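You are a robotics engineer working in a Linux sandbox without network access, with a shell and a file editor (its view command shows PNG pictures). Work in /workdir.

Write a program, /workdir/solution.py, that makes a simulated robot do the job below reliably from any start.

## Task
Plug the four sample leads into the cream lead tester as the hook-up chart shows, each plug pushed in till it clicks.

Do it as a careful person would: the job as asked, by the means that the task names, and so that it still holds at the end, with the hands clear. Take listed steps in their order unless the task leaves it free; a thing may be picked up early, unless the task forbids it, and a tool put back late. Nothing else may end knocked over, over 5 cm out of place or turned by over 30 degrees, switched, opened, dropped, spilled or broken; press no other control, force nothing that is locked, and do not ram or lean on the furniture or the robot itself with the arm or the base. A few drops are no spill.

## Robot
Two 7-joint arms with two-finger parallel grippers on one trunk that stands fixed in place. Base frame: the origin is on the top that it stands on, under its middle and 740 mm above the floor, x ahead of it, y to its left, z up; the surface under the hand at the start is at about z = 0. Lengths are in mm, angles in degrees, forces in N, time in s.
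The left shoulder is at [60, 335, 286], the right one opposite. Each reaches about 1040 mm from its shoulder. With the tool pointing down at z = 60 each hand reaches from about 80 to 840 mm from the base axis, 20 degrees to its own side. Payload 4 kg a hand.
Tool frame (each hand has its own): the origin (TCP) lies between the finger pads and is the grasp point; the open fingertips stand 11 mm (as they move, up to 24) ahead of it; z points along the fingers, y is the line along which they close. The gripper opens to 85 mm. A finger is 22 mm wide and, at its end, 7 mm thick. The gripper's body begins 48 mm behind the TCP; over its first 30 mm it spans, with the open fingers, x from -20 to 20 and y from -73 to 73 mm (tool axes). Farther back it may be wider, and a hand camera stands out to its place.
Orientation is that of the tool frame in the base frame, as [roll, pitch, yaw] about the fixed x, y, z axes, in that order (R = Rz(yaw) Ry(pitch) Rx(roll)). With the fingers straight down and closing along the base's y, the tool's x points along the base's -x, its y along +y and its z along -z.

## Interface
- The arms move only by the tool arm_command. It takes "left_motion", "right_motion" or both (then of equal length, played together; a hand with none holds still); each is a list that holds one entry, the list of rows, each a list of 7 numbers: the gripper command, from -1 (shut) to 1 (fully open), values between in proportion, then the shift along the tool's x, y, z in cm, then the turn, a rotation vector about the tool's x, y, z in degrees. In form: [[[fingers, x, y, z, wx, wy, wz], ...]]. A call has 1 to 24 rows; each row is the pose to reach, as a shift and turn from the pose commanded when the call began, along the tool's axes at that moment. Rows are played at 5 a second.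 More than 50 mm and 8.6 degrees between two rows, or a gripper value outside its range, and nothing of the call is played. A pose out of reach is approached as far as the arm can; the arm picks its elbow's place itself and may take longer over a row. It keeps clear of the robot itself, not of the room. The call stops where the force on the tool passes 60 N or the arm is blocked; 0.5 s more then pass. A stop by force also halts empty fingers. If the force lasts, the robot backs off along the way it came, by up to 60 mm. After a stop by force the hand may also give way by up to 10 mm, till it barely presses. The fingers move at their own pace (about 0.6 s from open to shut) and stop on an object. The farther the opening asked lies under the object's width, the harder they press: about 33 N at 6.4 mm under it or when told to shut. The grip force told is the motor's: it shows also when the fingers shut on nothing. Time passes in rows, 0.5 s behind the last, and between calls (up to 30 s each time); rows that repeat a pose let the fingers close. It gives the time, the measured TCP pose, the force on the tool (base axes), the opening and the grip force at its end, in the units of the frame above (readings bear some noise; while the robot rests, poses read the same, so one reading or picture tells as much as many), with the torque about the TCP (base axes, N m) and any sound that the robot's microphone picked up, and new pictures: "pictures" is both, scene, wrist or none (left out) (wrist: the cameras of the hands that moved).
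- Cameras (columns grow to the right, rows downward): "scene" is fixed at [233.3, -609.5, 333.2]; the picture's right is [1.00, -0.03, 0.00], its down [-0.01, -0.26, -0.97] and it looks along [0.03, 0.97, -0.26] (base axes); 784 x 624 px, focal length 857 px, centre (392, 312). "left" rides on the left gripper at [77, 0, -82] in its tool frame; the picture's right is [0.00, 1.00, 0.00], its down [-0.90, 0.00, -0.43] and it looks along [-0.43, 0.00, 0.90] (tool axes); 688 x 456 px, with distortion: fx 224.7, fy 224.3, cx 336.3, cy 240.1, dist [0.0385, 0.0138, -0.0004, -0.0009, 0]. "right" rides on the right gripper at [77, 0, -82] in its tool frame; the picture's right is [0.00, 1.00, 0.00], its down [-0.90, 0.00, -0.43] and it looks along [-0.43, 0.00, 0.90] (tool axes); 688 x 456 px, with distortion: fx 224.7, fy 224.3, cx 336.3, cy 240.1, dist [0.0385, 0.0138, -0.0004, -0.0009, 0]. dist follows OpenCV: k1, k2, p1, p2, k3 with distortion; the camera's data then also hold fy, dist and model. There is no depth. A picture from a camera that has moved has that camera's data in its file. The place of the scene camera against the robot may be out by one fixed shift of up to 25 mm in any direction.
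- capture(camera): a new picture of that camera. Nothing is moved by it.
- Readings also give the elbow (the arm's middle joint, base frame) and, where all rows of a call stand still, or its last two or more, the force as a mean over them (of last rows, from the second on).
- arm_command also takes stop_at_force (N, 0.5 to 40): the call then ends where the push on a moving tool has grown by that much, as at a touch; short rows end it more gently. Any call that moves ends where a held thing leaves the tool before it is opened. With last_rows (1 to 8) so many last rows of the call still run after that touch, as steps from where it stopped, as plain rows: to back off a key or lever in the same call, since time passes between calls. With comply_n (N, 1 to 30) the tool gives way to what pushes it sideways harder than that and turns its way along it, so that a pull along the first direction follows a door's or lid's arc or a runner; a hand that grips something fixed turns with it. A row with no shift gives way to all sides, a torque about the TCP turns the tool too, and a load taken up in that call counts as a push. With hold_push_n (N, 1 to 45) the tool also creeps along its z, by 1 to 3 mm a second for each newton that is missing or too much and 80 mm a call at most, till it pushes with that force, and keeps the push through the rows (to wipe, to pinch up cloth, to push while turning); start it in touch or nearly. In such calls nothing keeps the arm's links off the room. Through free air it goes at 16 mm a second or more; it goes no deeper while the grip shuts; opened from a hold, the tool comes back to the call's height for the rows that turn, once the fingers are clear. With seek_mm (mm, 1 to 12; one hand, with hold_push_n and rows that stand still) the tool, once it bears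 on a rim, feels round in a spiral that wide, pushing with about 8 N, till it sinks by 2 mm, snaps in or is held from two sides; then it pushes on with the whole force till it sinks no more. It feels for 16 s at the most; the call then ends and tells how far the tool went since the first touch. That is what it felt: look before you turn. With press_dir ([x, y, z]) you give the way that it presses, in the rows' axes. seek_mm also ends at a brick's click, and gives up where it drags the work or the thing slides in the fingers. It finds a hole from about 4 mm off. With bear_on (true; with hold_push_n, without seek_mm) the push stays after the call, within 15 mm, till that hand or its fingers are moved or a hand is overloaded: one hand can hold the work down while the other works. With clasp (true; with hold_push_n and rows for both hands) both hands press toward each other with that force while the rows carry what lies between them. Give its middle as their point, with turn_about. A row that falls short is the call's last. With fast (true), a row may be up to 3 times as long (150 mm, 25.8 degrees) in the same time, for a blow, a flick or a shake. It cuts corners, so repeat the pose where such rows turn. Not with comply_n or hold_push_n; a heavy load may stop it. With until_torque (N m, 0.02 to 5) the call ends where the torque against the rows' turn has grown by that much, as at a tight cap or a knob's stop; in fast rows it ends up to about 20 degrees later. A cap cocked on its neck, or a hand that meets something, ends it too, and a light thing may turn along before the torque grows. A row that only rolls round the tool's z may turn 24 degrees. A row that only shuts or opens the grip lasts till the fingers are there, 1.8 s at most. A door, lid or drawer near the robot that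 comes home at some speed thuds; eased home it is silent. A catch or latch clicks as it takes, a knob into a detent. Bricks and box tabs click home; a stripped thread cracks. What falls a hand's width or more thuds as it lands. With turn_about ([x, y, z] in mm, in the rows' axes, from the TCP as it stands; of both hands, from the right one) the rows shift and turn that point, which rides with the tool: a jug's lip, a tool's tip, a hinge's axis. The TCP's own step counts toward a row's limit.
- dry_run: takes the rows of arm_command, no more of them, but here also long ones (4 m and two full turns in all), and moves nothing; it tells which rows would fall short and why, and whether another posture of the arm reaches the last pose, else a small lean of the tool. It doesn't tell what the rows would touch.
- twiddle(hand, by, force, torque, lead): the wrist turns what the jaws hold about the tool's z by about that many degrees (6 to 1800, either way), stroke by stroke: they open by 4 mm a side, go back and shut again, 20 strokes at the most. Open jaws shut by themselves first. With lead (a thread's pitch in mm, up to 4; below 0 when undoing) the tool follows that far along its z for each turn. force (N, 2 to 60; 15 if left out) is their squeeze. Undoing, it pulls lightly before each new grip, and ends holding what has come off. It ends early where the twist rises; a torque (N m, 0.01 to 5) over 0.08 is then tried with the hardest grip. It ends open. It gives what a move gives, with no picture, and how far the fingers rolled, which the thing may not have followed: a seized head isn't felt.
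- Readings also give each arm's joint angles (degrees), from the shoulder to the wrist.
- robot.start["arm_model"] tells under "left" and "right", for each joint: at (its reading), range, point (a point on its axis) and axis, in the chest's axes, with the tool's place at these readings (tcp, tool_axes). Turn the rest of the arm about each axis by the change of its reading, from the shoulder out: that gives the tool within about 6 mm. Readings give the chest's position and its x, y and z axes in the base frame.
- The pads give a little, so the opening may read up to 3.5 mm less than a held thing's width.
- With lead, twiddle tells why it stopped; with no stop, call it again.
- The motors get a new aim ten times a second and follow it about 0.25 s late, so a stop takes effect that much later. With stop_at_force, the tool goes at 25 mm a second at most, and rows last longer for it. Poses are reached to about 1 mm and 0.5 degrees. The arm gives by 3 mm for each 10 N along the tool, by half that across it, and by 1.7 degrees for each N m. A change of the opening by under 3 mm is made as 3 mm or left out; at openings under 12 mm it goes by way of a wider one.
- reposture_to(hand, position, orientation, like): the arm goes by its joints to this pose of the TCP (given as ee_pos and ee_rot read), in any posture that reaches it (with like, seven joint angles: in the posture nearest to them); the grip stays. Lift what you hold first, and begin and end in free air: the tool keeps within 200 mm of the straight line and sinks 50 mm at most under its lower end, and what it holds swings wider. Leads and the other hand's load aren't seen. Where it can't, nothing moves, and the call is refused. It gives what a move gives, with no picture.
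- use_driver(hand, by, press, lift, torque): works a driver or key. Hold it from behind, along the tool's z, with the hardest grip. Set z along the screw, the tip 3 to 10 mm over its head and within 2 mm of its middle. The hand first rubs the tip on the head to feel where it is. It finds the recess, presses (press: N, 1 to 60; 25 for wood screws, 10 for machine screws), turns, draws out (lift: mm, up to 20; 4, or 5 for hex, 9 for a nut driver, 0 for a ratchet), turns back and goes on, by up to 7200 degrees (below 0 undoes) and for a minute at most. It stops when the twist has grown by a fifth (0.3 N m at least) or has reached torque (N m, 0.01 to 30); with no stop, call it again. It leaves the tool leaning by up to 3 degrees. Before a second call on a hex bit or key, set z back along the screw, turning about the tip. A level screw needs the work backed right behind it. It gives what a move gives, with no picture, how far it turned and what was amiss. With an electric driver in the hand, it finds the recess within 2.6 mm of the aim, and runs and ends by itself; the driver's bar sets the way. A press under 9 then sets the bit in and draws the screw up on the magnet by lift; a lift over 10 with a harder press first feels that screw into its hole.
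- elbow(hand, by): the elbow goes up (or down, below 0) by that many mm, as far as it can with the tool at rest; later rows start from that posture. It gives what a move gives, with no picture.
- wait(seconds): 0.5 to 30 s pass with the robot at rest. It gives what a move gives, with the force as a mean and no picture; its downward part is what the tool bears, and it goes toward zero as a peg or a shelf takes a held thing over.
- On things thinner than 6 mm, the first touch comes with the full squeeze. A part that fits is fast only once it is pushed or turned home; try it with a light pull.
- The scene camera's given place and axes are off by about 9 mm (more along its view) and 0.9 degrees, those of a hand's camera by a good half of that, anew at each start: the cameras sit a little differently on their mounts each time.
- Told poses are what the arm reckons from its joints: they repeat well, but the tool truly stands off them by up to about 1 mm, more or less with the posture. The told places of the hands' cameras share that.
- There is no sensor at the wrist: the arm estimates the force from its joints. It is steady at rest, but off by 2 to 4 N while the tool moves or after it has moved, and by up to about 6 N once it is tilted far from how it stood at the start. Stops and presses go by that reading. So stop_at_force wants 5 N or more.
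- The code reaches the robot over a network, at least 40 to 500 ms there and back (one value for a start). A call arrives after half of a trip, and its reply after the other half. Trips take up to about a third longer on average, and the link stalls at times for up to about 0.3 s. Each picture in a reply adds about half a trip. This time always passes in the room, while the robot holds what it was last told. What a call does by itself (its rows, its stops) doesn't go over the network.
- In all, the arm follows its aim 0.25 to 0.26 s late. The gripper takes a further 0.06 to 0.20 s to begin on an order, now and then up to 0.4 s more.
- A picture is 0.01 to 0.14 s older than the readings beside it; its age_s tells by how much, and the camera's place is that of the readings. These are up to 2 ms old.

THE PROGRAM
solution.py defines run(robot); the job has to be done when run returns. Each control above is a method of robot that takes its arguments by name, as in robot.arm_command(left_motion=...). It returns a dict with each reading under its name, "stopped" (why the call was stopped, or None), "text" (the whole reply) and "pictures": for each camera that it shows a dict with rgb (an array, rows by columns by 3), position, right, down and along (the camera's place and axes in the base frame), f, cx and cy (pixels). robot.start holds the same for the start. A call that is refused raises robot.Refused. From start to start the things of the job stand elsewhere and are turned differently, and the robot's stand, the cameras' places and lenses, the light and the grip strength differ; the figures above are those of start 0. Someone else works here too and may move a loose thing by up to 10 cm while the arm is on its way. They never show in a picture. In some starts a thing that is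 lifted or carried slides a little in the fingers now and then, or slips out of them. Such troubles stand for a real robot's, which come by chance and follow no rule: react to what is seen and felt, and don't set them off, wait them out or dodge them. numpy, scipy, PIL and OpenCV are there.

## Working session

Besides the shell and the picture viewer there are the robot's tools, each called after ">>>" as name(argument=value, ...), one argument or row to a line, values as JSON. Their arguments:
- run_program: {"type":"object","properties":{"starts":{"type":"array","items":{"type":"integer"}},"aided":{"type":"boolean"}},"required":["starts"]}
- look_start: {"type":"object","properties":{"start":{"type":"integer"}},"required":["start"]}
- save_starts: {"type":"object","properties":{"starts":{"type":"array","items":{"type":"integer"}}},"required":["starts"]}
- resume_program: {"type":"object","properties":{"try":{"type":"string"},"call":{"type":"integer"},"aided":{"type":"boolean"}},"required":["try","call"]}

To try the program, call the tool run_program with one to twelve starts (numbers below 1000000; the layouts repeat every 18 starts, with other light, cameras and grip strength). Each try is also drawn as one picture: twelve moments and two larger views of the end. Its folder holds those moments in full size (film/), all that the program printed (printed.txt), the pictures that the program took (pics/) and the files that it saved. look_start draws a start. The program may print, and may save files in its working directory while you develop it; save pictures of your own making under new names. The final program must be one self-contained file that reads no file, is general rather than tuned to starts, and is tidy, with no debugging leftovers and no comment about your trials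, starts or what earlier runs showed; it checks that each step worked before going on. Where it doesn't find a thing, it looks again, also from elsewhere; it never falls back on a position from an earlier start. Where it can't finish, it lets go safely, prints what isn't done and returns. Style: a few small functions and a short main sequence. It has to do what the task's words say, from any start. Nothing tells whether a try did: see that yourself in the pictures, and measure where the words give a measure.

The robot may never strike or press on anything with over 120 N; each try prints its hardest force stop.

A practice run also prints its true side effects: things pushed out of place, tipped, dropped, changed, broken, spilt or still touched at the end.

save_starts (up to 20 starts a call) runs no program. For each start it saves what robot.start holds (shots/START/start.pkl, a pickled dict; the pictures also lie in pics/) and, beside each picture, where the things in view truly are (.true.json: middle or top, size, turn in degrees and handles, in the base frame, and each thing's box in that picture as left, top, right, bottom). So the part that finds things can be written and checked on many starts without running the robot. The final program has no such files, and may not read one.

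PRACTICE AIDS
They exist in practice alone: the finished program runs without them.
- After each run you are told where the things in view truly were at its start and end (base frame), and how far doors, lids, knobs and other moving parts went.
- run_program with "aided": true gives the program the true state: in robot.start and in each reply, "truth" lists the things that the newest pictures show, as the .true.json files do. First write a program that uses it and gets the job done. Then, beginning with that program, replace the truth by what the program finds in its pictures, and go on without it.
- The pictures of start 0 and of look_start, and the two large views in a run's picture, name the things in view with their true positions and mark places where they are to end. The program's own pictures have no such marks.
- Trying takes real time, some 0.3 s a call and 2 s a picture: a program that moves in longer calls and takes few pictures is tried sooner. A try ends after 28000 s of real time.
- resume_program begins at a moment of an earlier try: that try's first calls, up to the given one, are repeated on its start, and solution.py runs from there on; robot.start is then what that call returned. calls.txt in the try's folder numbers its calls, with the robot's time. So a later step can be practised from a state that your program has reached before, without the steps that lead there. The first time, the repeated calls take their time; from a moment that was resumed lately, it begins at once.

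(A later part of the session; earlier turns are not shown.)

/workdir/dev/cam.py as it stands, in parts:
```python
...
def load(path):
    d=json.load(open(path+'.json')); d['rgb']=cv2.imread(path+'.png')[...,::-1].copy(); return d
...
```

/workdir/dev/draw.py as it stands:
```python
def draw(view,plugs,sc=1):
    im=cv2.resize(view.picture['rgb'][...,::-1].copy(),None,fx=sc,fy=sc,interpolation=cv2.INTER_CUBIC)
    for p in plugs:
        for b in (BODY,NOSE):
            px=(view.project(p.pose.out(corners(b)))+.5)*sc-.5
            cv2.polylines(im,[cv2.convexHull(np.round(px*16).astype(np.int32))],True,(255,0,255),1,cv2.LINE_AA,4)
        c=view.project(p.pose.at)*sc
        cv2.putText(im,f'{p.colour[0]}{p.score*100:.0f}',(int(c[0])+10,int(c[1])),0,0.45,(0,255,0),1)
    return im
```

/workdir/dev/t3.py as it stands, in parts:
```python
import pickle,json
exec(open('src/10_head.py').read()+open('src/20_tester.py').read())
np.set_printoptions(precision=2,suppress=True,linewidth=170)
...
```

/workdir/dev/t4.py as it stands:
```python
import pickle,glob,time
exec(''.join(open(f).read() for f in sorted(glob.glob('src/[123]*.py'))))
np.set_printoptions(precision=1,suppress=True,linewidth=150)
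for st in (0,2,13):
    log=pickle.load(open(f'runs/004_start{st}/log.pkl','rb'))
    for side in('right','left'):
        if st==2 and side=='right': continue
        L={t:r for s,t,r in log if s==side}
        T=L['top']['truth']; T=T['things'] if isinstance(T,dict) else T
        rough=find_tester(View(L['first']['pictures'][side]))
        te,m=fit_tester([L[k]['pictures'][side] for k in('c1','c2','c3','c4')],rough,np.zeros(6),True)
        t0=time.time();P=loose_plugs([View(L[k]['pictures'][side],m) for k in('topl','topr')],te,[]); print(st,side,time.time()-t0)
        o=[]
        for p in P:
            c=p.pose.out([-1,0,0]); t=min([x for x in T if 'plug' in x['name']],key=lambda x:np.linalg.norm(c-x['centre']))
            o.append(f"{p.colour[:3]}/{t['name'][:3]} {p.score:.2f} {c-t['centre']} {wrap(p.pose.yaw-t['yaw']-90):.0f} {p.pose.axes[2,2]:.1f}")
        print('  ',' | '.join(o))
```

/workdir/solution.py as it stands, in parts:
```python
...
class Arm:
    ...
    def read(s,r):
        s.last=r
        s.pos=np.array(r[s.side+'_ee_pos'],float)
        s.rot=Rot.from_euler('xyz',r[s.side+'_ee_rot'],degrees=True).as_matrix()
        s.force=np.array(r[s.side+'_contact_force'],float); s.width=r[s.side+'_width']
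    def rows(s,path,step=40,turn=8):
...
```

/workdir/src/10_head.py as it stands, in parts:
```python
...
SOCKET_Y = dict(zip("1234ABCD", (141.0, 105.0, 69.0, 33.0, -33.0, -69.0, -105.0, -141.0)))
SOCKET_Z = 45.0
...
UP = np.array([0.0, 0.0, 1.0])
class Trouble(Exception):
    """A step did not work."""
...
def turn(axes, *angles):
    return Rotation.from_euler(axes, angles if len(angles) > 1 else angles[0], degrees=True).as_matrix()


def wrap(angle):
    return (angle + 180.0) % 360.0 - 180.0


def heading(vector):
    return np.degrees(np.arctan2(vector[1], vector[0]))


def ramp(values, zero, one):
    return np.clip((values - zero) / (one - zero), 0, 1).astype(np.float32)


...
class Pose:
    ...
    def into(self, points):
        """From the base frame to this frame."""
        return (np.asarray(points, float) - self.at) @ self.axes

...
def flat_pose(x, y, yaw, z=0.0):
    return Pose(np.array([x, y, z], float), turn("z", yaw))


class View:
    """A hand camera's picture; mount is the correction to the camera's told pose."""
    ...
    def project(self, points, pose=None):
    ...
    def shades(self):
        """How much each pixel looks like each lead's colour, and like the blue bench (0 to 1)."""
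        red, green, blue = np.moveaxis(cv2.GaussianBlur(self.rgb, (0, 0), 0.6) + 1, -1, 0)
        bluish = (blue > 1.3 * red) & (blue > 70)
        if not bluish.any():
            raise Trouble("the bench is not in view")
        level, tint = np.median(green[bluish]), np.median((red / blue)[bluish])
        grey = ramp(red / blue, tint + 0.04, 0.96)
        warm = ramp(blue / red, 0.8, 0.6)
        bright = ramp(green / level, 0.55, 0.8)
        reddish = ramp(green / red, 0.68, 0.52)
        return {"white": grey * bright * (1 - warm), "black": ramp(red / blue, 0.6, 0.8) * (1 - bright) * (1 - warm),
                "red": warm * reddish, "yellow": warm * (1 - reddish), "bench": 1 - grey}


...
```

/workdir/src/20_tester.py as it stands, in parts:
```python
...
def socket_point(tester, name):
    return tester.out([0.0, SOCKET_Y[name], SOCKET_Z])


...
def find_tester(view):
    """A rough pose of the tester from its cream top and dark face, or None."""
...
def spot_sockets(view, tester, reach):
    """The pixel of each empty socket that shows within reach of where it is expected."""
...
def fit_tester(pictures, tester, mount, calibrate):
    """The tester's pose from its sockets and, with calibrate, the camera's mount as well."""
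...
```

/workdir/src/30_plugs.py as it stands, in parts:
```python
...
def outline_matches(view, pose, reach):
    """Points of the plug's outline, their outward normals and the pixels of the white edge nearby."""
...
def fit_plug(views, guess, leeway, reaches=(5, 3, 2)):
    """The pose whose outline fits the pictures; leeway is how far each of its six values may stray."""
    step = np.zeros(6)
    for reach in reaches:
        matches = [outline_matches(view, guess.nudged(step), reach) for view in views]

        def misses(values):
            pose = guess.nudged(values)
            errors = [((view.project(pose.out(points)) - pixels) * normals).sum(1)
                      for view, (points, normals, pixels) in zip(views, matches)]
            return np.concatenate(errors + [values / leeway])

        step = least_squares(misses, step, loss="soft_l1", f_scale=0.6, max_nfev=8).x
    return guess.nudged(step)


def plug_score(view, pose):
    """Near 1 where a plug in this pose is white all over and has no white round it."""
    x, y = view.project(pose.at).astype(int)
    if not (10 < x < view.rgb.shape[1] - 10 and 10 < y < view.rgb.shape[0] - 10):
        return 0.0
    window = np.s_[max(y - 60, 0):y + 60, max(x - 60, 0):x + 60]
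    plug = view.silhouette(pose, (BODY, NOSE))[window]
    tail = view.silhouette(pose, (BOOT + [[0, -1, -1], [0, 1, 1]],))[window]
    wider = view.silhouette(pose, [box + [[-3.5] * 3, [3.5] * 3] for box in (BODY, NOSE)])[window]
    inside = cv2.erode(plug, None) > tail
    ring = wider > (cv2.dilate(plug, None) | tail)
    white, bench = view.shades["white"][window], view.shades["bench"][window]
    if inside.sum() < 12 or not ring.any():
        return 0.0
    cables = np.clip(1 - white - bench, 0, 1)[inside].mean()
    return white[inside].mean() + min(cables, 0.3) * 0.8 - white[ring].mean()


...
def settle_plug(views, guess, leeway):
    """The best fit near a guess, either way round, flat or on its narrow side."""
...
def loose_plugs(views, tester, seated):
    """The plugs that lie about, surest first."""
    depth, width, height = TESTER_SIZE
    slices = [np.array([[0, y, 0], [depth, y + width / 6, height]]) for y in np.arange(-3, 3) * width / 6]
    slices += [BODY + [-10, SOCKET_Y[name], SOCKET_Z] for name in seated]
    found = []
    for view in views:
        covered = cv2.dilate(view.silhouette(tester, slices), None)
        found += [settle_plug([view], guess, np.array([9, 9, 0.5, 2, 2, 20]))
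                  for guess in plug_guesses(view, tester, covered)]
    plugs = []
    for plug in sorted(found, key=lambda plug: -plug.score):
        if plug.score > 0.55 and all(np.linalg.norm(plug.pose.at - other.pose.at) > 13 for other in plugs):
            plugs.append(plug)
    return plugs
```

View /workdir/v/a.png

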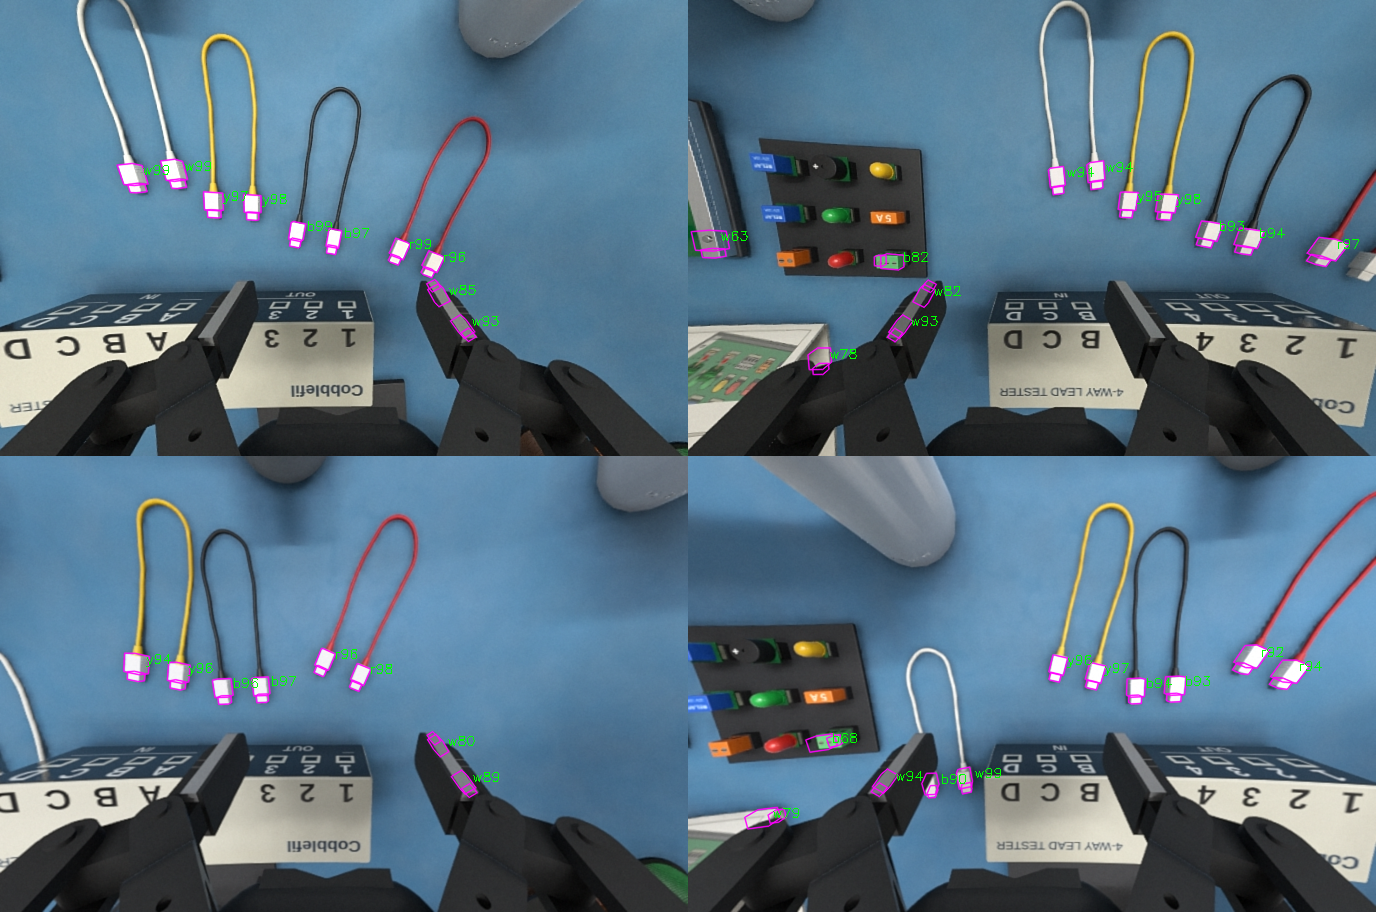

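```bash
cd /workdir; python3 - <<'E'
s=open('src/10_head.py').read()
s=s.replace('''"yellow": warm * (1 - reddish), "bench": 1 - grey}''','''"yellow": warm * (1 - reddish),
                "bench": (1 - grey) * ramp(blue / green, 0.95, 1.08) * ramp(green / level, 0.2, 0.35)}''')
open('src/10_head.py','w').write(s)
s=open('src/30_plugs.py').read()
s=s.replace('''    return white[inside].mean() + min(cables, 0.3) * 0.8 - white[ring].mean()''','''    return (white[inside].mean() + 0.8 * min(cables, 0.3) - white[ring].mean()
            - 1.5 * max(0.6 - bench[ring].mean(), 0))''')
s=s.replace('has no white round it','has the bench round it')
s=s.replace('''slices), None)
''','''slices), None)
        covered[int(view.centre[1] + 0.17 * view.focal[1]):] = 1  # the fingers' part of the picture
''')
open('src/30_plugs.py','w').write(s)
E
python3 dev/t4.py | cut -c1-2000 | sed 's/\[[^]]*\] [-0-9]* [01].[0-9]//g'
cat > src/40_hand.py <<'E'
# ---------------------------------------------------------------- the hands

FINGERS_DOWN = np.diag([-1.0, 1.0, -1.0])
SHOULDER = {"left": np.array([60.0, 335.0, 286.0]), "right": np.array([60.0, -335.0, 286.0])}
ELBOW_UP = [50, 20, -10, 90, 5, 70, 120]  # joint angles of a good working posture, for either arm


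def tool_pose(place):
    """The tool's pose for a place: x, y, z, yaw, forward lean and roll; all angles 0 is straight down."""
    return Pose(np.array(place[:3], float), turn("ZYX", place[3], -place[4], place[5]) @ FINGERS_DOWN)


def place_at(point, yaw, lean=0.0, roll=0.0):
    return np.array([*point, yaw, lean, roll], float)


class Hand:
    """One arm with its gripper and camera; place is where the tool was last told to be."""

    def __init__(self, robot, side):
        self.robot, self.side = robot, side
        self.outward = 1 if side == "left" else -1
        self.mount, self.tester = np.zeros(6), None
        self.opening, self.place = 85.0, np.zeros(6)
        self.note(robot.start)
        self.place = self.measured()

    def note(self, reply):
        read = lambda name: np.array(reply[f"{self.side}_{name}"], float)
        self.pose = Pose(read("ee_pos"), turn("xyz", *read("ee_rot")))
        self.force, self.width = read("contact_force"), float(read("width"))
        return reply

    def measured(self):
        yaw, pitch, roll = Rotation.from_matrix(self.pose.axes @ FINGERS_DOWN).as_euler("ZYX", degrees=True)
        return place_at(self.pose.at, self.place[3] + wrap(yaw - self.place[3]), -pitch, roll)

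    def play(self, places, **options):
        """One arm_command through the given places."""
        start, rows = tool_pose(self.place), []
        for pose in map(tool_pose, places):
            spin = Rotation.from_matrix(start.axes.T @ pose.axes).as_rotvec(degrees=True)
            rows.append([self.opening / 42.5 - 1, *(start.into(pose.at) / 10).tolist(), *spin.tolist()])
        reply = self.note(self.robot.arm_command(**{f"{self.side}_motion": [rows]}, **options))
        self.place = self.measured() if reply["stopped"] else np.array(places[-1])
        return reply

    def go(self, *targets, stride=35.0, picture=False, **options):
        """Move through free air by straight lines, and make sure of the arrival."""
        places, last = [], self.place
        for target in targets:
            count = max(np.linalg.norm(target[:3] - last[:3]) / stride, np.abs(target[3:] - last[3:]).sum() / 8, 1)
            places += list(np.linspace(last, target, int(np.ceil(count)) + 1)[1:])
            last = target
        places += [last] * (1 + picture)
        for first in range(0, len(places), 20):
            shown = "wrist" if picture and first + 20 >= len(places) else "none"
            reply = self.play(places[first:first + 20], pictures=shown, **options)
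            miss = np.abs(self.measured() - self.place)
            if reply["stopped"] or miss[:3].max() > 6 or miss[3:].max() > 3:
                self.place = self.measured()
                raise Trouble(f"the {self.side} hand did not get to its place ({reply['stopped'] or 'out of reach'})")
        return View(reply["pictures"][self.side], self.mount) if picture else None

    def shifted(self, shift):
        return self.place + [*shift, 0, 0, 0]

    def at_height(self, z):
        return self.shifted(UP * (z - self.place[2]))

    def grip(self, opening):
        self.opening = opening
        return self.play([self.place] * 3)

    def look_from(self, place, opening=None):
        """Travel above everything on the bench to a place and take a picture there."""
        self.opening = opening or self.opening
        height = max(min(self.place[2], place[2]), TRAVEL_Z)
        above = place + np.array([0, 0, max(height - place[2], 0), 0, 0, 0])
        return self.go(self.at_height(max(self.place[2], height)), above, place, picture=True)

    def strain(self, point, yaw):
        """How near the arm is to a limit with the fingers down at this point; from 1 on it is there."""
        reach = point[:2] - SHOULDER[self.side][:2]
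        roll = self.outward * (yaw - heading(reach))
        return max((330 - np.linalg.norm(reach)) / 85, (35 - roll) / 50, (roll - 290) / 50)

    def straighten(self):
        """Bring the arm, high above the bench, into the posture that it works in."""
        place = place_at([330, self.outward * 250, 400], self.outward * 40)
        pose = tool_pose(place)
        angles = Rotation.from_matrix(pose.axes).as_euler("xyz", degrees=True)
        self.go(self.at_height(400))
        self.note(self.robot.reposture_to(hand=self.side, position=pose.at.tolist(), orientation=angles.tolist(),
                                          like=ELBOW_UP))
        self.place = place

    def park(self):
        self.go(self.at_height(max(self.place[2], 200)), place_at([340, self.outward * 250, 380], self.outward * 40),
                place_at([340, self.outward * 540, 380], self.outward * 90), stride=48)

    def come_in(self):
        self.go(place_at([340, self.outward * 250, 380], self.outward * 40), place_at([310, 0, 280], 0), stride=48)


E
cat > src/50_steps.py <<'E'
# ---------------------------------------------------------------- the steps of the job

TRAVEL_Z = 120.0  # the fingertips clear the tester from here on
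GRASP = np.array([-5.0, 0.0, 19.7])  # the TCP in the frame of a plug that it holds


def in_front(tester, x, y, z, yaw=0.0, lean=0.0):
    return place_at(tester.out([x, y, z]), tester.yaw + yaw, lean)


def calibrate(hand):
    """Find the tester, and the true place of the hand's camera from several views of the sockets."""
    for x, y in ((310, 0), (260, 150), (260, -150), (380, 0)):
        rough = find_tester(hand.look_from(place_at([x, y, 280], 0, 25), 85))
        if rough:
            break
    else:
        raise Trouble("the tester is not in view")
    away = hand.outward
    places = [(-25, 0, 135, 0, 25), (-25, -away * 20, 125, away * 35, 20), (-70, -away * 50, 125, away * 75, 0),
              (-25, away * 40, 125, 0, 0), (-25, -away * 90, 125, 0, 0)]
    pictures = [hand.look_from(in_front(rough, *place)).picture for place in places]
    hand.tester, hand.mount = fit_tester(pictures, rough, hand.mount, calibrate=True)
    return pictures


def survey(hand, seated):
    views = [hand.look_from(in_front(hand.tester, -55, y, 190), 85) for y in (130 * hand.outward, -130 * hand.outward)]
    return loose_plugs(views, hand.tester, seated)


def inspect(hand, plug):
    """A close look at a plug from right above and from where the fingers will come down."""
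    yaw = plug.pose.yaw
    flat = flat_pose(*plug.pose.at[:2], yaw)
    above = hand.tester.into(flat.out([70, 0, TRAVEL_Z]))
    above[0] = min(above[0], max(25, hand.tester.into(flat.at)[0]))
    views = [hand.look_from(place_at(hand.tester.out(above), yaw), 50),
             hand.look_from(place_at(flat.out([-5, 0, 105]), yaw))]
    return settle_plug(views, plug.pose, np.array([9, 9, 3, 6, 6, 20])), views


def pick(hand, plug):
    flat = flat_pose(*plug.pose.at[:2], plug.pose.yaw, plug.pose.at[2])
    place = place_at(flat.out(GRASP), plug.pose.yaw)
    place[2] = max(place[2], 25.7)
    hand.grip(27)
    hand.go(place + [0, 0, 60, 0, 0, 0])
    view = hand.go(place, stride=12, picture=True)
    lying = fit_plug([view], plug.pose, np.array([3, 3, 0.3, 1, 1, 5]))
    hand.grip(0)
    if not 13 < hand.width < 17:
        raise Trouble(f"the fingers shut to {hand.width} mm")
    x, _, z = hand.pose.into(lying.at)
    return Pose(np.array([x, 0, z]), FINGERS_DOWN)


def held_pose(hand, held):
    return Pose(hand.pose.out(held.at), hand.pose.axes @ held.axes)


def carry(hand, held, name):
    tester = hand.tester
    target = in_front(tester, -18.5 - 15 + held.at[0], SOCKET_Y[name], SOCKET_Z + held.at[2])
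    raised = hand.at_height(88)
    back = raised + [*tester.axes[:, 0] * min(-55 - tester.into(raised[:3])[0], 0), 0, 0, 0]
    hand.go(raised, stride=15)
    return hand.go(back, target + UP6 * (88 - target[2]), target, stride=18, picture=True)


UP6 = np.array([0, 0, 1.0, 0, 0, 0])
E
cat > dev/log.py <<'E'
import pickle,time,builtins
np.set_printoptions(precision=1,suppress=True,linewidth=200)
LOG=open('log.txt','w')
def log(*a): builtins.print(*a,file=LOG,flush=True)
class Spy:
    def __init__(s,r): s.r=r; s.start=r.start; s.Refused=r.Refused; s.truth=None; s.n=0; s.last=r.start
    def __getattr__(s,k):
        f=getattr(s.r,k)
        def g(**kw):
            out=f(**kw); s.n+=1; s.last=out
            if out.get('pictures') and 'truth' in out: s.truth=out['truth']['things'] if isinstance(out['truth'],dict) else out['truth']
            extra=[l for l in out['text'].split('\n') if not l.startswith(('left_','right_','chest','clock','right joints','left joints'))]
            if extra: log('      #',s.n,out['clock'],extra)
            return out
        return g
def true_plug(robot,at):
    P=[x for x in robot.truth or [] if 'plug' in x['name']]
    if not P: return ''
    t=min(P,key=lambda x:np.linalg.norm(at-np.array(x['centre'])))
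    return f"TRUE {t['name'][:3]} {t['centre']} yaw {t['yaw']+90} tilt {t['tilt']} {t.get('foot_top_z')}"
E
cat > dev/e4.py <<'E'
CHART={'yellow':'1A','red':'2C','white':'3D','black':'4B'}
def run(robot):
    robot=Spy(robot)
    H={s:Hand(robot,s) for s in('left','right')}
    for h in H.values():
        h.go(place_at([330,h.place[1],400],h.place[3]))
    for h in sorted(H.values(),key=lambda h:-h.outward*h.place[1]):
        h.straighten(); h.park(); log(h.side,robot.last[h.side+'_joint angles'],robot.last['clock'])
    h=H['right']; h.come_in(); calibrate(h); log(h.tester.out([45,0,0]),h.tester.yaw,h.mount)
    seated=[]; dz=[0,0,1,-1,2,-2,0,0]; k=0
    for colour,name in (('black','4'),('black','B'),('yellow','A'),('yellow','1'),('white','D'),('white','3'),('red','2'),('red','C')):
        P=survey(h,seated); log('survey',[(p.colour[0],h.tester.into(p.pose.at)[:2].round().tolist(),round(p.pose.yaw),round(p.score,2)) for p in P])
        P=[p for p in P if p.colour==colour][:2]
        if not P: continue
        p=max(P,key=lambda p:p.pose.at[1]*(1 if name in '1234' else -1))
        try:
            p,views=inspect(h,p); log(name,'inspect',robot.n,p.colour,round(p.score,2),p.pose.out([-1,0,0]),Rotation.from_matrix(p.pose.axes).as_euler('ZYX',degrees=True),true_plug(robot,p.pose.at))
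            held=pick(h,p); log('  held',held.at,h.width)
            v=carry(h,held,name); g=held_pose(h,held); f=fit_plug([v],g,np.array([2,2,.3,.3,1,.3]))
            log('  carried',robot.n,g.out([-1,0,0]),'fit',g.into(f.at),true_plug(robot,g.at))
            sp=spot_sockets(v,h.tester,4); log('  spots',{n:(px-v.project(socket_point(h.tester,n))) for n,px in sp.items()})
            err=h.tester.into(g.out([18.5,0,0]))-[-2,SOCKET_Y[name],SOCKET_Z+dz[k]]; k+=1
            h.go(h.shifted(-h.tester.axes@err))
            log('  nose',h.tester.into(held_pose(h,held).out([18.5,0,0]))-[0,SOCKET_Y[name],SOCKET_Z])
            for F in (14,20,26,32,38,45):
                r=h.play([h.place]*8,hold_push_n=F,press_dir=[-1,0,0])
                log('  push',F,r['clock'],h.tester.into(held_pose(h,held).out([18.5,0,0]))-[0,SOCKET_Y[name],SOCKET_Z],h.force,h.measured()[3:])
                if 'snap' in r['text'] and name!='C': break
            h.place=h.measured()
            h.grip(24); log('  opened',h.pose.at-h.place[:3]); h.go(h.shifted([-3,0,0])); log('  back',h.pose.at-h.place[:3]);h.go(h.at_height(120),picture=True)
            log('  ',true_plug(robot,socket_point(h.tester,name)),[x['centre'] for x in robot.truth if 'tester' in x['name']]); seated.append(name)
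        except Trouble as t:
            log('TROUBLE',t); h.grip(27); h.go(h.at_height(120))
    survey(h,seated); h.park()
E
cat src/*.py dev/log.py dev/e4.py > solution.py
```

```text
0 right 2.4193289279937744
   bla/bla 0.98  | bla/bla 0.98  | red/red 0.97  | red/red 0.97  | whi/whi 0.97  | whi/whi 0.97  | yel/yel 0.95  | yel/yel 0.94 
0 left 2.8083956241607666
   red/red 1.00  | whi/whi 0.99  | whi/whi 0.99  | bla/bla 0.99  | yel/yel 0.98  | yel/yel 0.98  | bla/bla 0.97  | red/red 0.96  | whi/whi 0.75 [  87.7 -376.3    1.8] -7 -0.0
2 left 2.4082772731781006
   red/red 0.98  | bla/bla 0.97  | yel/yel 0.97  | bla/bla 0.97  | yel/yel 0.97  | red/red 0.96  | whi/yel 0.56 
13 right 2.539614677429199
   whi/whi 0.99  | whi/whi 0.99  | yel/yel 0.99  | red/red 0.99  | bla/bla 0.99  | yel/yel 0.98  | bla/bla 0.98  | red/red 0.98 
13 left 2.0556046962738037
   whi/whi 0.94  | yel/yel 0.94  | red/red 0.93  | red/red 0.92  | yel/yel 0.92  | whi/whi 0.92  | bla/bla 0.91  | bla/bla 0.90 
```

>>> run_program(
  starts=[0],
  aided=true,
)

```text
start 0: the program crashed; ended at 86 s after 32 calls; force stops 0; side effects: none; picture: runs/005_start0/film.png
truly, at the start (base frame, mm): red sample lead middle [225.0, 301.0, 3.0]; red lead plug middle [321.0, 291.0, 6.0], turned -109.0 degrees; red lead plug middle [306.0, 249.0, 6.0], turned -109.0 degrees; black sample lead middle [200.0, 163.0, 3.0]; black lead plug middle [296.0, 170.0, 6.0], turned -99.0 degrees; black lead plug middle [289.0, 126.0, 6.0], turned -99.0 degrees; yellow sample lead middle [164.0, 55.0, 3.0]; yellow lead plug middle [259.0, 75.0, 6.0], turned -91.0 degrees; yellow lead plug middle [258.0, 31.0, 6.0], turned -91.0 degrees; white sample lead middle [137.0, -46.0, 3.0]; white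 lead plug middle [226.0, -9.0, 6.0], turned -81.0 degrees; white lead plug middle [233.0, -53.0, 6.0], turned -81.0 degrees; cream lead tester middle [413.0, 48.0, 40.0], turned -88.0 degrees; brown wire reel middle [570.0, 454.0, 25.0], turned -90.0 degrees; green terminal block middle [333.0, -235.0, 20.0], turned -90.0 degrees; orange wire reel middle [582.0, 532.0, 25.0], turned -90.0 degrees
truly, at the end (base frame, mm): red sample lead middle [225.0, 301.0, 3.0]; red lead plug middle [321.0, 291.0, 6.0], turned -109.0 degrees; red lead plug middle [306.0, 249.0, 6.0], turned -109.0 degrees; black sample lead middle [252.0, 85.0, 31.0]; black lead plug middle [356.0, 79.0, 45.0], turned -88.0 degrees; black lead plug middle [326.0, 119.0, 9.0], turned -64.0 degrees; yellow sample lead middle [164.0, 55.0, 3.0]; yellow lead plug middle [259.0, 75.0, 6.0], turned -91.0 degrees; yellow lead plug middle [258.0, 31.0, 6.0], turned -91.0 degrees; white sample lead middle [137.0, -46.0, 3.0]; white lead plug middle [226.0, -9.0, 6.0], turned -81.0 degrees; white lead plug middle [233.0, -53.0, 6.0], turned -81.0 degrees; cream lead tester middle [413.0, 48.0, 40.0], turned -88.0 degrees; hook-up chart middle [564.0, 179.0, 140.0], turned -83.0 degrees; green terminal block middle [333.0, -235.0, 20.0], turned -90.0 degrees; black kit tray middle [285.0, -285.0, 8.0], turned -90.0 degrees
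Traceback (most recent call last):
  File "solution.py", line 602, in run
    h.grip(24); log('  opened',h.pose.at-h.place[:3]); h.go(h.shifted([-3,0,0])); log('  back',h.pose.at-h.place[:3]);h.go(h.at_height(120),picture=True)
                                                       ~~~~^^^^^^^^^^^^^^^^^^^^^
  File "solution.py", line 438, in go
    raise Trouble(f"the {self.side} hand did not get to its place ({reply['stopped'] or 'out of reach'})")
<run_path>.Trouble: the right hand did not get to its place (out of reach)

During handling of the above exception, another exception occurred:

Traceback (most recent call last):
  File "solution.py", line 605, in run
    log('TROUBLE',t); h.grip(27); h.go(h.at_height(120))
                                  ~~~~^^^^^^^^^^^^^^^^^^
  File "solution.py", line 438, in go
    raise Trouble(f"the {self.side} hand did not get to its place ({reply['stopped'] or 'out of reach'})")
<run_path>.Trouble: the right hand did not get to its place (out of reach)
```

```bash
cd /workdir; cat runs/005_start0/log.txt | cut -c1-600
```

```text
left [-1.5, 5.1, 40.2, 88.7, -3.4, 87.6, 131.9] 22.0
right [-1.7, 4.7, 39.2, 89.1, -2.8, 87.2, 131.0] 27.9
[413.2  48.4   0. ] 2.286320365903395 [-0.8  0.8  1.7 -0.2 -0.3  0.3]
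survey [('r', [-52.0, 206.0], -20, np.float32(0.98)), ('b', [-66.0, 126.0], -10, np.float32(0.98)), ('b', [-74.0, 83.0], -8, np.float32(0.98)), ('w', [-143.0, -50.0], 11, np.float32(0.97)), ('r', [-36.0, 247.0], -19, np.float32(0.96)), ('y', [-107.0, 32.0], -2, np.float32(0.96)), ('w', [-138.0, -94.0], 12, np.float32(0.96)), ('y', [-110.0, -12.0], -2, np.float32(0.96))]
4 inspect 19 black 0.98 [296.  170.6   6.9] [ -9.7  -0.2 -10.4] TRUE bla [296.0, 170.0, 6.0] yaw -9.0 tilt 90 [0.0, 12.0]
  held [-3.6  0.  19.7] 15.2
  carried 25 [332.3  77.9  44.9] fit [0. 0. 0.] TRUE bla [334.0, 77.0, 44.0] yaw 3.0 tilt 90 [38.0, 50.0]
  spots {'1': array([0.3, 0.6]), '4': array([0.7, 0.8]), 'B': array([0.6, 0.5]), 'C': array([0.7, 0.5]), 'D': array([1.4, 0.2])}
  nose [-1.8 -0.1  0.7]
  push 14 77.0 [ 3.5 -0.   1.1] [-13.9  -4.    7.5] [ 2.6 -0.8 -0.5]
      # 28 79.3 ['heard: snap']
  push 20 79.3 [7.6 0.2 0.6] [-20.2  -4.4   8.7] [ 2.7 -1.3 -0.6]
  opened [ 0.   0.  -0.1]
TROUBLE the right hand did not get to its place (out of reach)
```

```bash
cd /workdir; python3 - <<'E'
s=open('dev/e4.py').read()
a=s.index("            for F in (14");b=s.index("            h.grip(24)")
s=s[:a]+'''            f0=h.force.copy()
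            for i in range(12):
                F=(h.force-f0)@h.tester.axes
                step=np.array([6 if i==0 else 4,*(F[1:]*0.25*(k%2))])
                t=h.shifted(h.tester.axes@step)
                r=h.play([(h.place+t)/2,t,t,t]); F=(h.force-f0)@h.tester.axes
                log('  push',h.tester.into(held_pose(h,held).out([18.5,0,0]))-[0,SOCKET_Y[name],SOCKET_Z],F,h.measured()[3:],'cmd',h.place[:3]-h.pose.at)
                if ('snap' in r['text'] and name!='C') or F[0]<-45: break
            t=h.place.copy(); t[:3]=h.pose.at; h.play([(h.place+t)/2,t,t]); log('  relaxed',h.force-f0)
'''+s[b:]
s=s.replace("round(p.score,2)","round(float(p.score),2)")
open('dev/e4.py','w').write(s)
E
cat src/*.py dev/log.py dev/e4.py > solution.py
```

```text
(no output)
```

>>> run_program(
  starts=[0],
  aided=true,
)

```text
start 0: the program ran to its end; ended at 384 s after 176 calls; force stops 0; side effects: none; picture: runs/006_start0/film.png
truly, at the start (base frame, mm): red sample lead middle [225.0, 301.0, 3.0]; red lead plug middle [321.0, 291.0, 6.0], turned -109.0 degrees; red lead plug middle [306.0, 249.0, 6.0], turned -109.0 degrees; black sample lead middle [200.0, 163.0, 3.0]; black lead plug middle [296.0, 170.0, 6.0], turned -99.0 degrees; black lead plug middle [289.0, 126.0, 6.0], turned -99.0 degrees; yellow sample lead middle [164.0, 55.0, 3.0]; yellow lead plug middle [259.0, 75.0, 6.0], turned -91.0 degrees; yellow lead plug middle [258.0, 31.0, 6.0], turned -91.0 degrees; white sample lead middle [137.0, -46.0, 3.0]; white lead plug middle [226.0, -9.0, 6.0], turned -81.0 degrees; white lead plug middle [233.0, -53.0, 6.0], turned -81.0 degrees; cream lead tester middle [413.0, 48.0, 40.0], turned -88.0 degrees; brown wire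 reel middle [570.0, 454.0, 25.0], turned -90.0 degrees; green terminal block middle [333.0, -235.0, 20.0], turned -90.0 degrees; orange wire reel middle [582.0, 532.0, 25.0], turned -90.0 degrees
truly, at the end (base frame, mm): red sample lead middle [279.0, 11.0, 17.0]; red lead plug middle [279.0, 113.0, 9.0], turned 179.0 degrees; red lead plug middle [374.0, -12.0, 7.0], turned 69.0 degrees; black sample lead middle [312.0, 62.0, 12.0]; black lead plug middle [398.0, 83.0, 44.0], turned -87.0 degrees; black lead plug middle [376.0, 123.0, 6.0], turned -41.0 degrees; yellow sample lead middle [178.0, 41.0, 3.0]; yellow lead plug middle [270.0, 11.0, 6.0], turned -118.0 degrees; yellow lead plug middle [259.0, -2.0, 6.0], turned -106.0 degrees; white sample lead middle [343.0, 42.0, 9.0]; white lead plug middle [388.0, 103.0, 12.0], turned 69.0 degrees; white lead plug middle [400.0, -62.0, 6.0], turned -138.0 degrees; leaflet middle [519.0, -540.0, 133.0], turned -90.0 degrees; green controller board middle [260.0, -540.0, 16.0], turned -90.0 degrees; orange terminal block middle [333.0, -335.0, 20.0], turned -90.0 degrees; blue relay board middle [285.0, -335.0, 22.0], turned -90.0 degrees
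```

```bash
cd /workdir; cat runs/006_start0/log.txt | cut -c1-330 | sed -n 4,60p
```

```text
survey [('r', [-53.0, 206.0], -19, 0.98), ('b', [-66.0, 126.0], -10, 0.98), ('b', [-75.0, 83.0], -8, 0.98), ('w', [-143.0, -50.0], 11, 0.97), ('r', [-37.0, 247.0], -19, 0.97), ('w', [-138.0, -94.0], 12, 0.97), ('y', [-107.0, 32.0], -2, 0.96), ('y', [-110.0, -12.0], -2, 0.96), ('w', [-75.0, -473.0], 170, 0.63)]
4 inspect 19 black 0.98 [296.3 170.3   6.5] [ -9.6  -0.1 -11.4] TRUE bla [296.0, 170.0, 6.0] yaw -9.0 tilt 90 [0.0, 12.0]
  held [-4.1  0.  20.2] 14.8
  carried 25 [332.5  78.   44.8] fit [0. 0. 0.] TRUE bla [333.0, 77.0, 44.0] yaw 2.0 tilt 90 [38.0, 50.0]
  spots {'1': array([-0.3,  0.4]), '4': array([0.2, 0.6]), 'B': array([0.1, 0.4]), 'C': array([0.1, 0.4]), 'D': array([0.8, 0.2])}
  nose [-1.9  0.4 -0.2]
  push [1.6 0.1 0.6] [-4.2 -0.7  0.3] [ 2.2 -0.2 -0.1] cmd [ 2.3  0.2 -0.4]
  push [2.8 0.1 0.4] [-6.  -1.   1.6] [ 2.3 -0.4 -0.1] cmd [ 5.   0.2 -0.3]
  push [3.9 0.2 0.5] [-10.5  -1.3   2.1] [ 2.4 -0.7 -0.2] cmd [ 7.8 -0.1 -0.1]
      # 30 81.6 ['heard: snap']
  push [7.9 0.2 0.4] [-10.8  -2.1   1.8] [ 2.4 -0.7 -0.2] cmd [ 7.8 -0.4  0.6]
  relaxed [ 0.6 -0.2 -1.1]
  opened [ 0.1 -0.1 -0.3]
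  back [ 0.6 -0.3 -0.2]
   TRUE bla [356.0, 79.0, 45.0] yaw 2.0 tilt 90 [39.0, 51.0] [[413.0, 48.0, 40.0]]
survey [('r', [-53.0, 206.0], -19, 0.98), ('b', [-37.0, 75.0], 25, 0.97), ('r', [-37.0, 247.0], -19, 0.97), ('w', [-143.0, -50.0], 12, 0.97), ('w', [-138.0, -94.0], 12, 0.97), ('y', [-110.0, -12.0], -2, 0.96), ('y', [-106.0, 34.0], -2, 0.94)]
B inspect 38 black 0.96 [325.7 119.5  10.7] [ 27.6   6.3 -11.8] TRUE bla [326.0, 119.0, 9.0] yaw 26.0 tilt 90 [0.0, 19.0]
TROUBLE the fingers shut to 12.5 mm
survey [('b', [-35.0, 83.0], 27, 0.99), ('r', [-53.0, 206.0], -19, 0.98), ('w', [-144.0, -50.0], 12, 0.97), ('r', [-37.0, 247.0], -18, 0.97), ('w', [-138.0, -94.0], 12, 0.96), ('y', [-110.0, -12.0], -2, 0.96), ('y', [-107.0, 32.0], -2, 0.94)]
A inspect 48 yellow 0.93 [258.7  31.4  15.8] [-1.3 26.6  0.1] TRUE yel [258.0, 31.0, 6.0] yaw -1.0 tilt 90 [0.0, 12.0]
TROUBLE the fingers shut to 0.0 mm
survey [('b', [-35.0, 83.0], 27, 0.98), ('w', [-143.0, -50.0], 12, 0.98), ('r', [-53.0, 206.0], -19, 0.97), ('r', [-37.0, 247.0], -18, 0.97), ('w', [-138.0, -94.0], 12, 0.97), ('y', [-110.0, -10.0], -2, 0.97), ('y', [-106.0, 34.0], -2, 0.94), ('w', [-77.0, -472.0], 170, 0.61)]
1 inspect 58 yellow 0.88 [260.7  75.1  15.7] [-1.6 30.3 -1. ] TRUE yel [259.0, 75.0, 6.0] yaw -1.0 tilt 90 [0.0, 12.0]
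TROUBLE the fingers shut to 2.8 mm
survey [('b', [-33.0, 78.0], 46, 0.99), ('w', [-143.0, -50.0], 11, 0.98), ('r', [-53.0, 206.0], -19, 0.98), ('r', [-37.0, 247.0], -18, 0.97), ('w', [-138.0, -94.0], 12, 0.97), ('y', [-108.0, -13.0], -3, 0.73), ('y', [-97.0, 2.0], -14, 0.64), ('w', [-75.0, -473.0], 170, 0.63)]
D inspect 68 white 0.97 [233.  -52.1  11.1] [9.1 8.5 0.8] TRUE whi [233.0, -53.0, 6.0] yaw 9.0 tilt 90 [0.0, 12.0]
  held [-2.9  0.  19.5] 14.8
  carried 74 [339.  -95.7  44.8] fit [0. 0. 0.] TRUE whi [341.0, -96.0, 40.0] yaw 2.0 tilt 90 [34.0, 46.0]
  spots {'A': array([-1.1,  0.3]), 'D': array([0.4, 0.4])}
  nose [-1.9 -0.3 -0.6]
  push [-2.  -0.3 -0.5] [-9.   1.   4.1] [ 2.5 -0.5  0.1] cmd [5.9 0.5 0.5]
  push [ 0.7 -0.2 -0.8] [-12.1  -0.1   3.5] [ 2.6 -0.8  0. ] cmd [7.1 0.5 0.7]
  push [ 4.6 -0.1 -0.8] [-10.7  -0.9   3.2] [ 2.7 -0.8  0. ] cmd [7.3 0.5 0.7]
  push [ 8.1 -0.4 -1. ] [-11.9  -0.2   2.6] [ 2.6 -1.  -0.3] cmd [7.7 0.6 0.8]
  push [16.1  0.1 -0.7] [-5.8 -0.5  1.9] [ 2.5 -0.5 -0.2] cmd [ 3.9 -0.   0.7]
  push [19.8 -0.4 -0.3] [-6.1  0.   1.5] [ 2.5 -0.5 -0.2] cmd [4.2 0.5 0.3]
  push [23.4  0.  -0.7] [-7.2 -0.6  2. ] [ 2.5 -0.5 -0.2] cmd [4.6 0.1 0.7]
  push [27.3 -0.6 -0.9] [-7.  -0.2  1.2] [ 2.4 -0.6 -0.3] cmd [4.6 0.6 0.8]
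  push [31.7 -0.5 -0.4] [-6.   0.3  1.3] [ 2.5 -0.5 -0.2] cmd [4.3 0.6 0.4]
  push [36.4 -0.5 -0.8] [-5.5 -0.9  1.6] [ 2.4 -0.5 -0.2] cmd [3.5 0.5 0.8]
  push [39.8 -0.5 -0.3] [-5.6 -1.   1.6] [ 2.5 -0.6 -0.3] cmd [4.  0.6 0.2]
  push [43.2 -0.6 -0.9] [-5.6 -1.1  1.9] [ 2.5 -0.6 -0.3] cmd [4.6 0.7 0.8]
  relaxed [ 1.  -0.8  0.4]
  opened [-0.3  0.1 -0.4]
  back [ 0.3  0.  -0.5]
   TRUE whi [393.0, -90.0, 6.0] yaw 25.0 tilt 90 [0.0, 12.0] [[434.0, 50.0, 40.0]]
survey [('b', [-26.0, 78.0], 45, 0.99), ('r', [-53.0, 206.0], -19, 0.98), ('r', [-37.0, 247.0], -18, 0.97), ('w', [-121.0, -39.0], -98, 0.81), ('w', [-77.0, -473.0], 170, 0.63), ('w', [-95.0, -9.0], 36, 0.61)]
3 inspect 95 white 0.85 [248.9   5.4   8.7] [-96.2   8.4  -9.9] TRUE whi [249.0, 3.0, 6.0] yaw 86.0 tilt 90 [0.0, 12.0]
  held [-5.3  0.  19.6] 15.2
  carried 101 [331.1 114.   44.9] fit [0. 0. 0.] TRUE whi [332.0, 113.0, 42.0] yaw 182.0 tilt 90 [36.0, 48.0]
  spots {}
  nose [-3.3  1.2  0.7]
  push [3.8 0.3 0.9] [0.  0.1 0.6] [ 2.5 -0.1  0.1] cmd [-0.  -0.   0.2]
  push [5.4 0.8 0.6] [-0.8 -1.   0.8] [ 2.5 -0.2  0. ] cmd [ 2.4 -0.4  0.6]
  push [8.9 0.8 0.3] [-2.1 -0.6  1.8] [ 2.7 -0.4  0.1] cmd [ 2.9 -0.6  1. ]
  push [8.9 0.7 0.4] [-7.7 -2.6  3.3] [ 2.7 -0.7 -0.1] cmd [ 6.8 -0.5  1.3]
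  push [11.1  0.5  1. ] [-8.9 -1.1  1.2] [ 2.8 -0.9 -0. ] cmd [ 8.5 -0.8  1.4]
```

View /workdir/runs/006_start0/film.png

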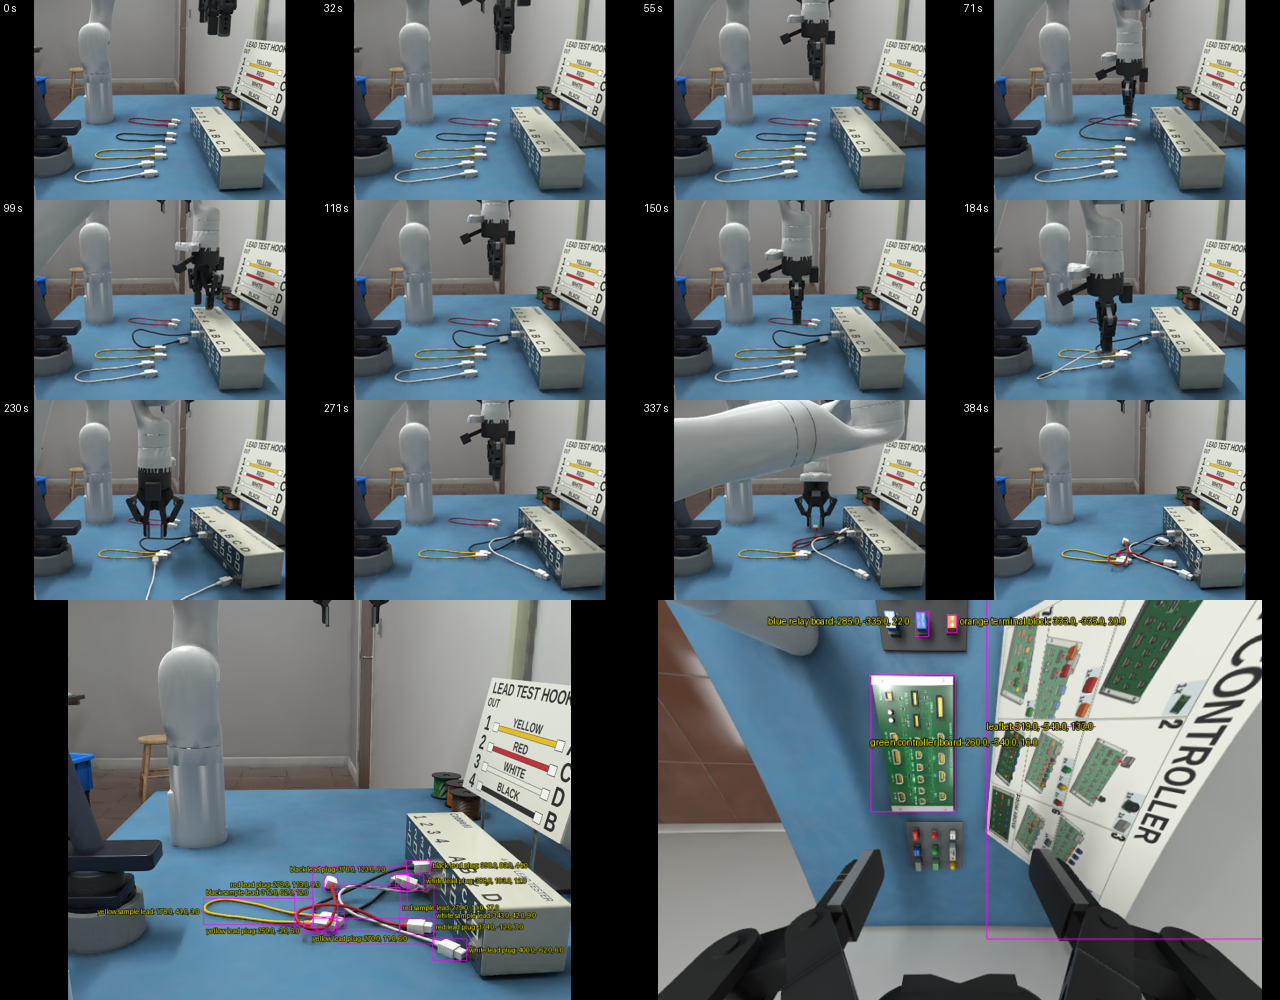

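```bash
cd /workdir; sed -n 3p runs/006_start0/log.txt; ls runs/006_start0/pics/*right.png | sed 's/.*\///; s/_right.png//' | tr '\n' ' '; cat > dev/off.py <<'E'
import pickle,glob,time,json,sys
exec(''.join(open(f).read() for f in sorted(glob.glob('/workdir/src/[1-5]*.py'))+['/workdir/dev/draw.py']))
np.set_printoptions(precision=1,suppress=True,linewidth=170)
def pic(path):
    d=json.load(open(path+'.json')); d['rgb']=cv2.imread(path+'.png')[...,::-1].copy(); return d
def eul(p): return Rotation.from_matrix(p.axes).as_euler('ZYX',degrees=True)
E
cat > dev/t6.py <<'E'
exec(open('dev/off.py').read())
m=np.array([-0.8,0.8,1.7,-0.2,-0.3,0.3])
fs=sorted(glob.glob('runs/006_start0/pics/*right.png'))
V=[View(pic(f[:-4]),m) for f in fs[21:23]]; print(fs[21:23])
g=flat_pose(259,31.4,-1,6)
p=settle_plug(V,g,np.array([9,9,3,6,6,20])); print(p.pose.at,eul(p.pose),p.score)
ims=[]
for v in V:
    im=draw(v,[p],6); pts,n,px=outline_matches(v,g,3)
    for q in px: cv2.circle(im,tuple(((q+.5)*6).astype(int)),2,(0,0,255),-1)
    c=(v.project(g.at)*6).astype(int); sl=np.s_[c[1]-200:c[1]+200,c[0]-150:c[0]+150]
    ims.append(im[sl])
    s=v.shades; ims.append(cv2.resize((np.dstack([s['bench'],s['white'],s['yellow']])*255).astype(np.uint8),None,fx=6,fy=6)[sl])
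cv2.imwrite('v/a.png',np.hstack(ims))
E
python3 dev/t6.py
```

```text
[413.1  48.3   0. ] 2.2282581886079296 [-1.   1.   1.8 -0.1 -0.3  0.4]
000 013 014 016 017 019 020 022 023 025 027 031 035 046 047 049 050 052 056 061 062 064 065 069 074 075 077 078 082 087 088 089 091 094 098 117 118 119 121 122 126 129 148 149 150 152 153 156 160 178 179 181 182 183 186 191 209 210 211 ['runs/006_start0/pics/064_right.png', 'runs/006_start0/pics/065_right.png']
[259.7  31.3  14.7] [-1.2 25.7 -0.3] 0.9361131
```

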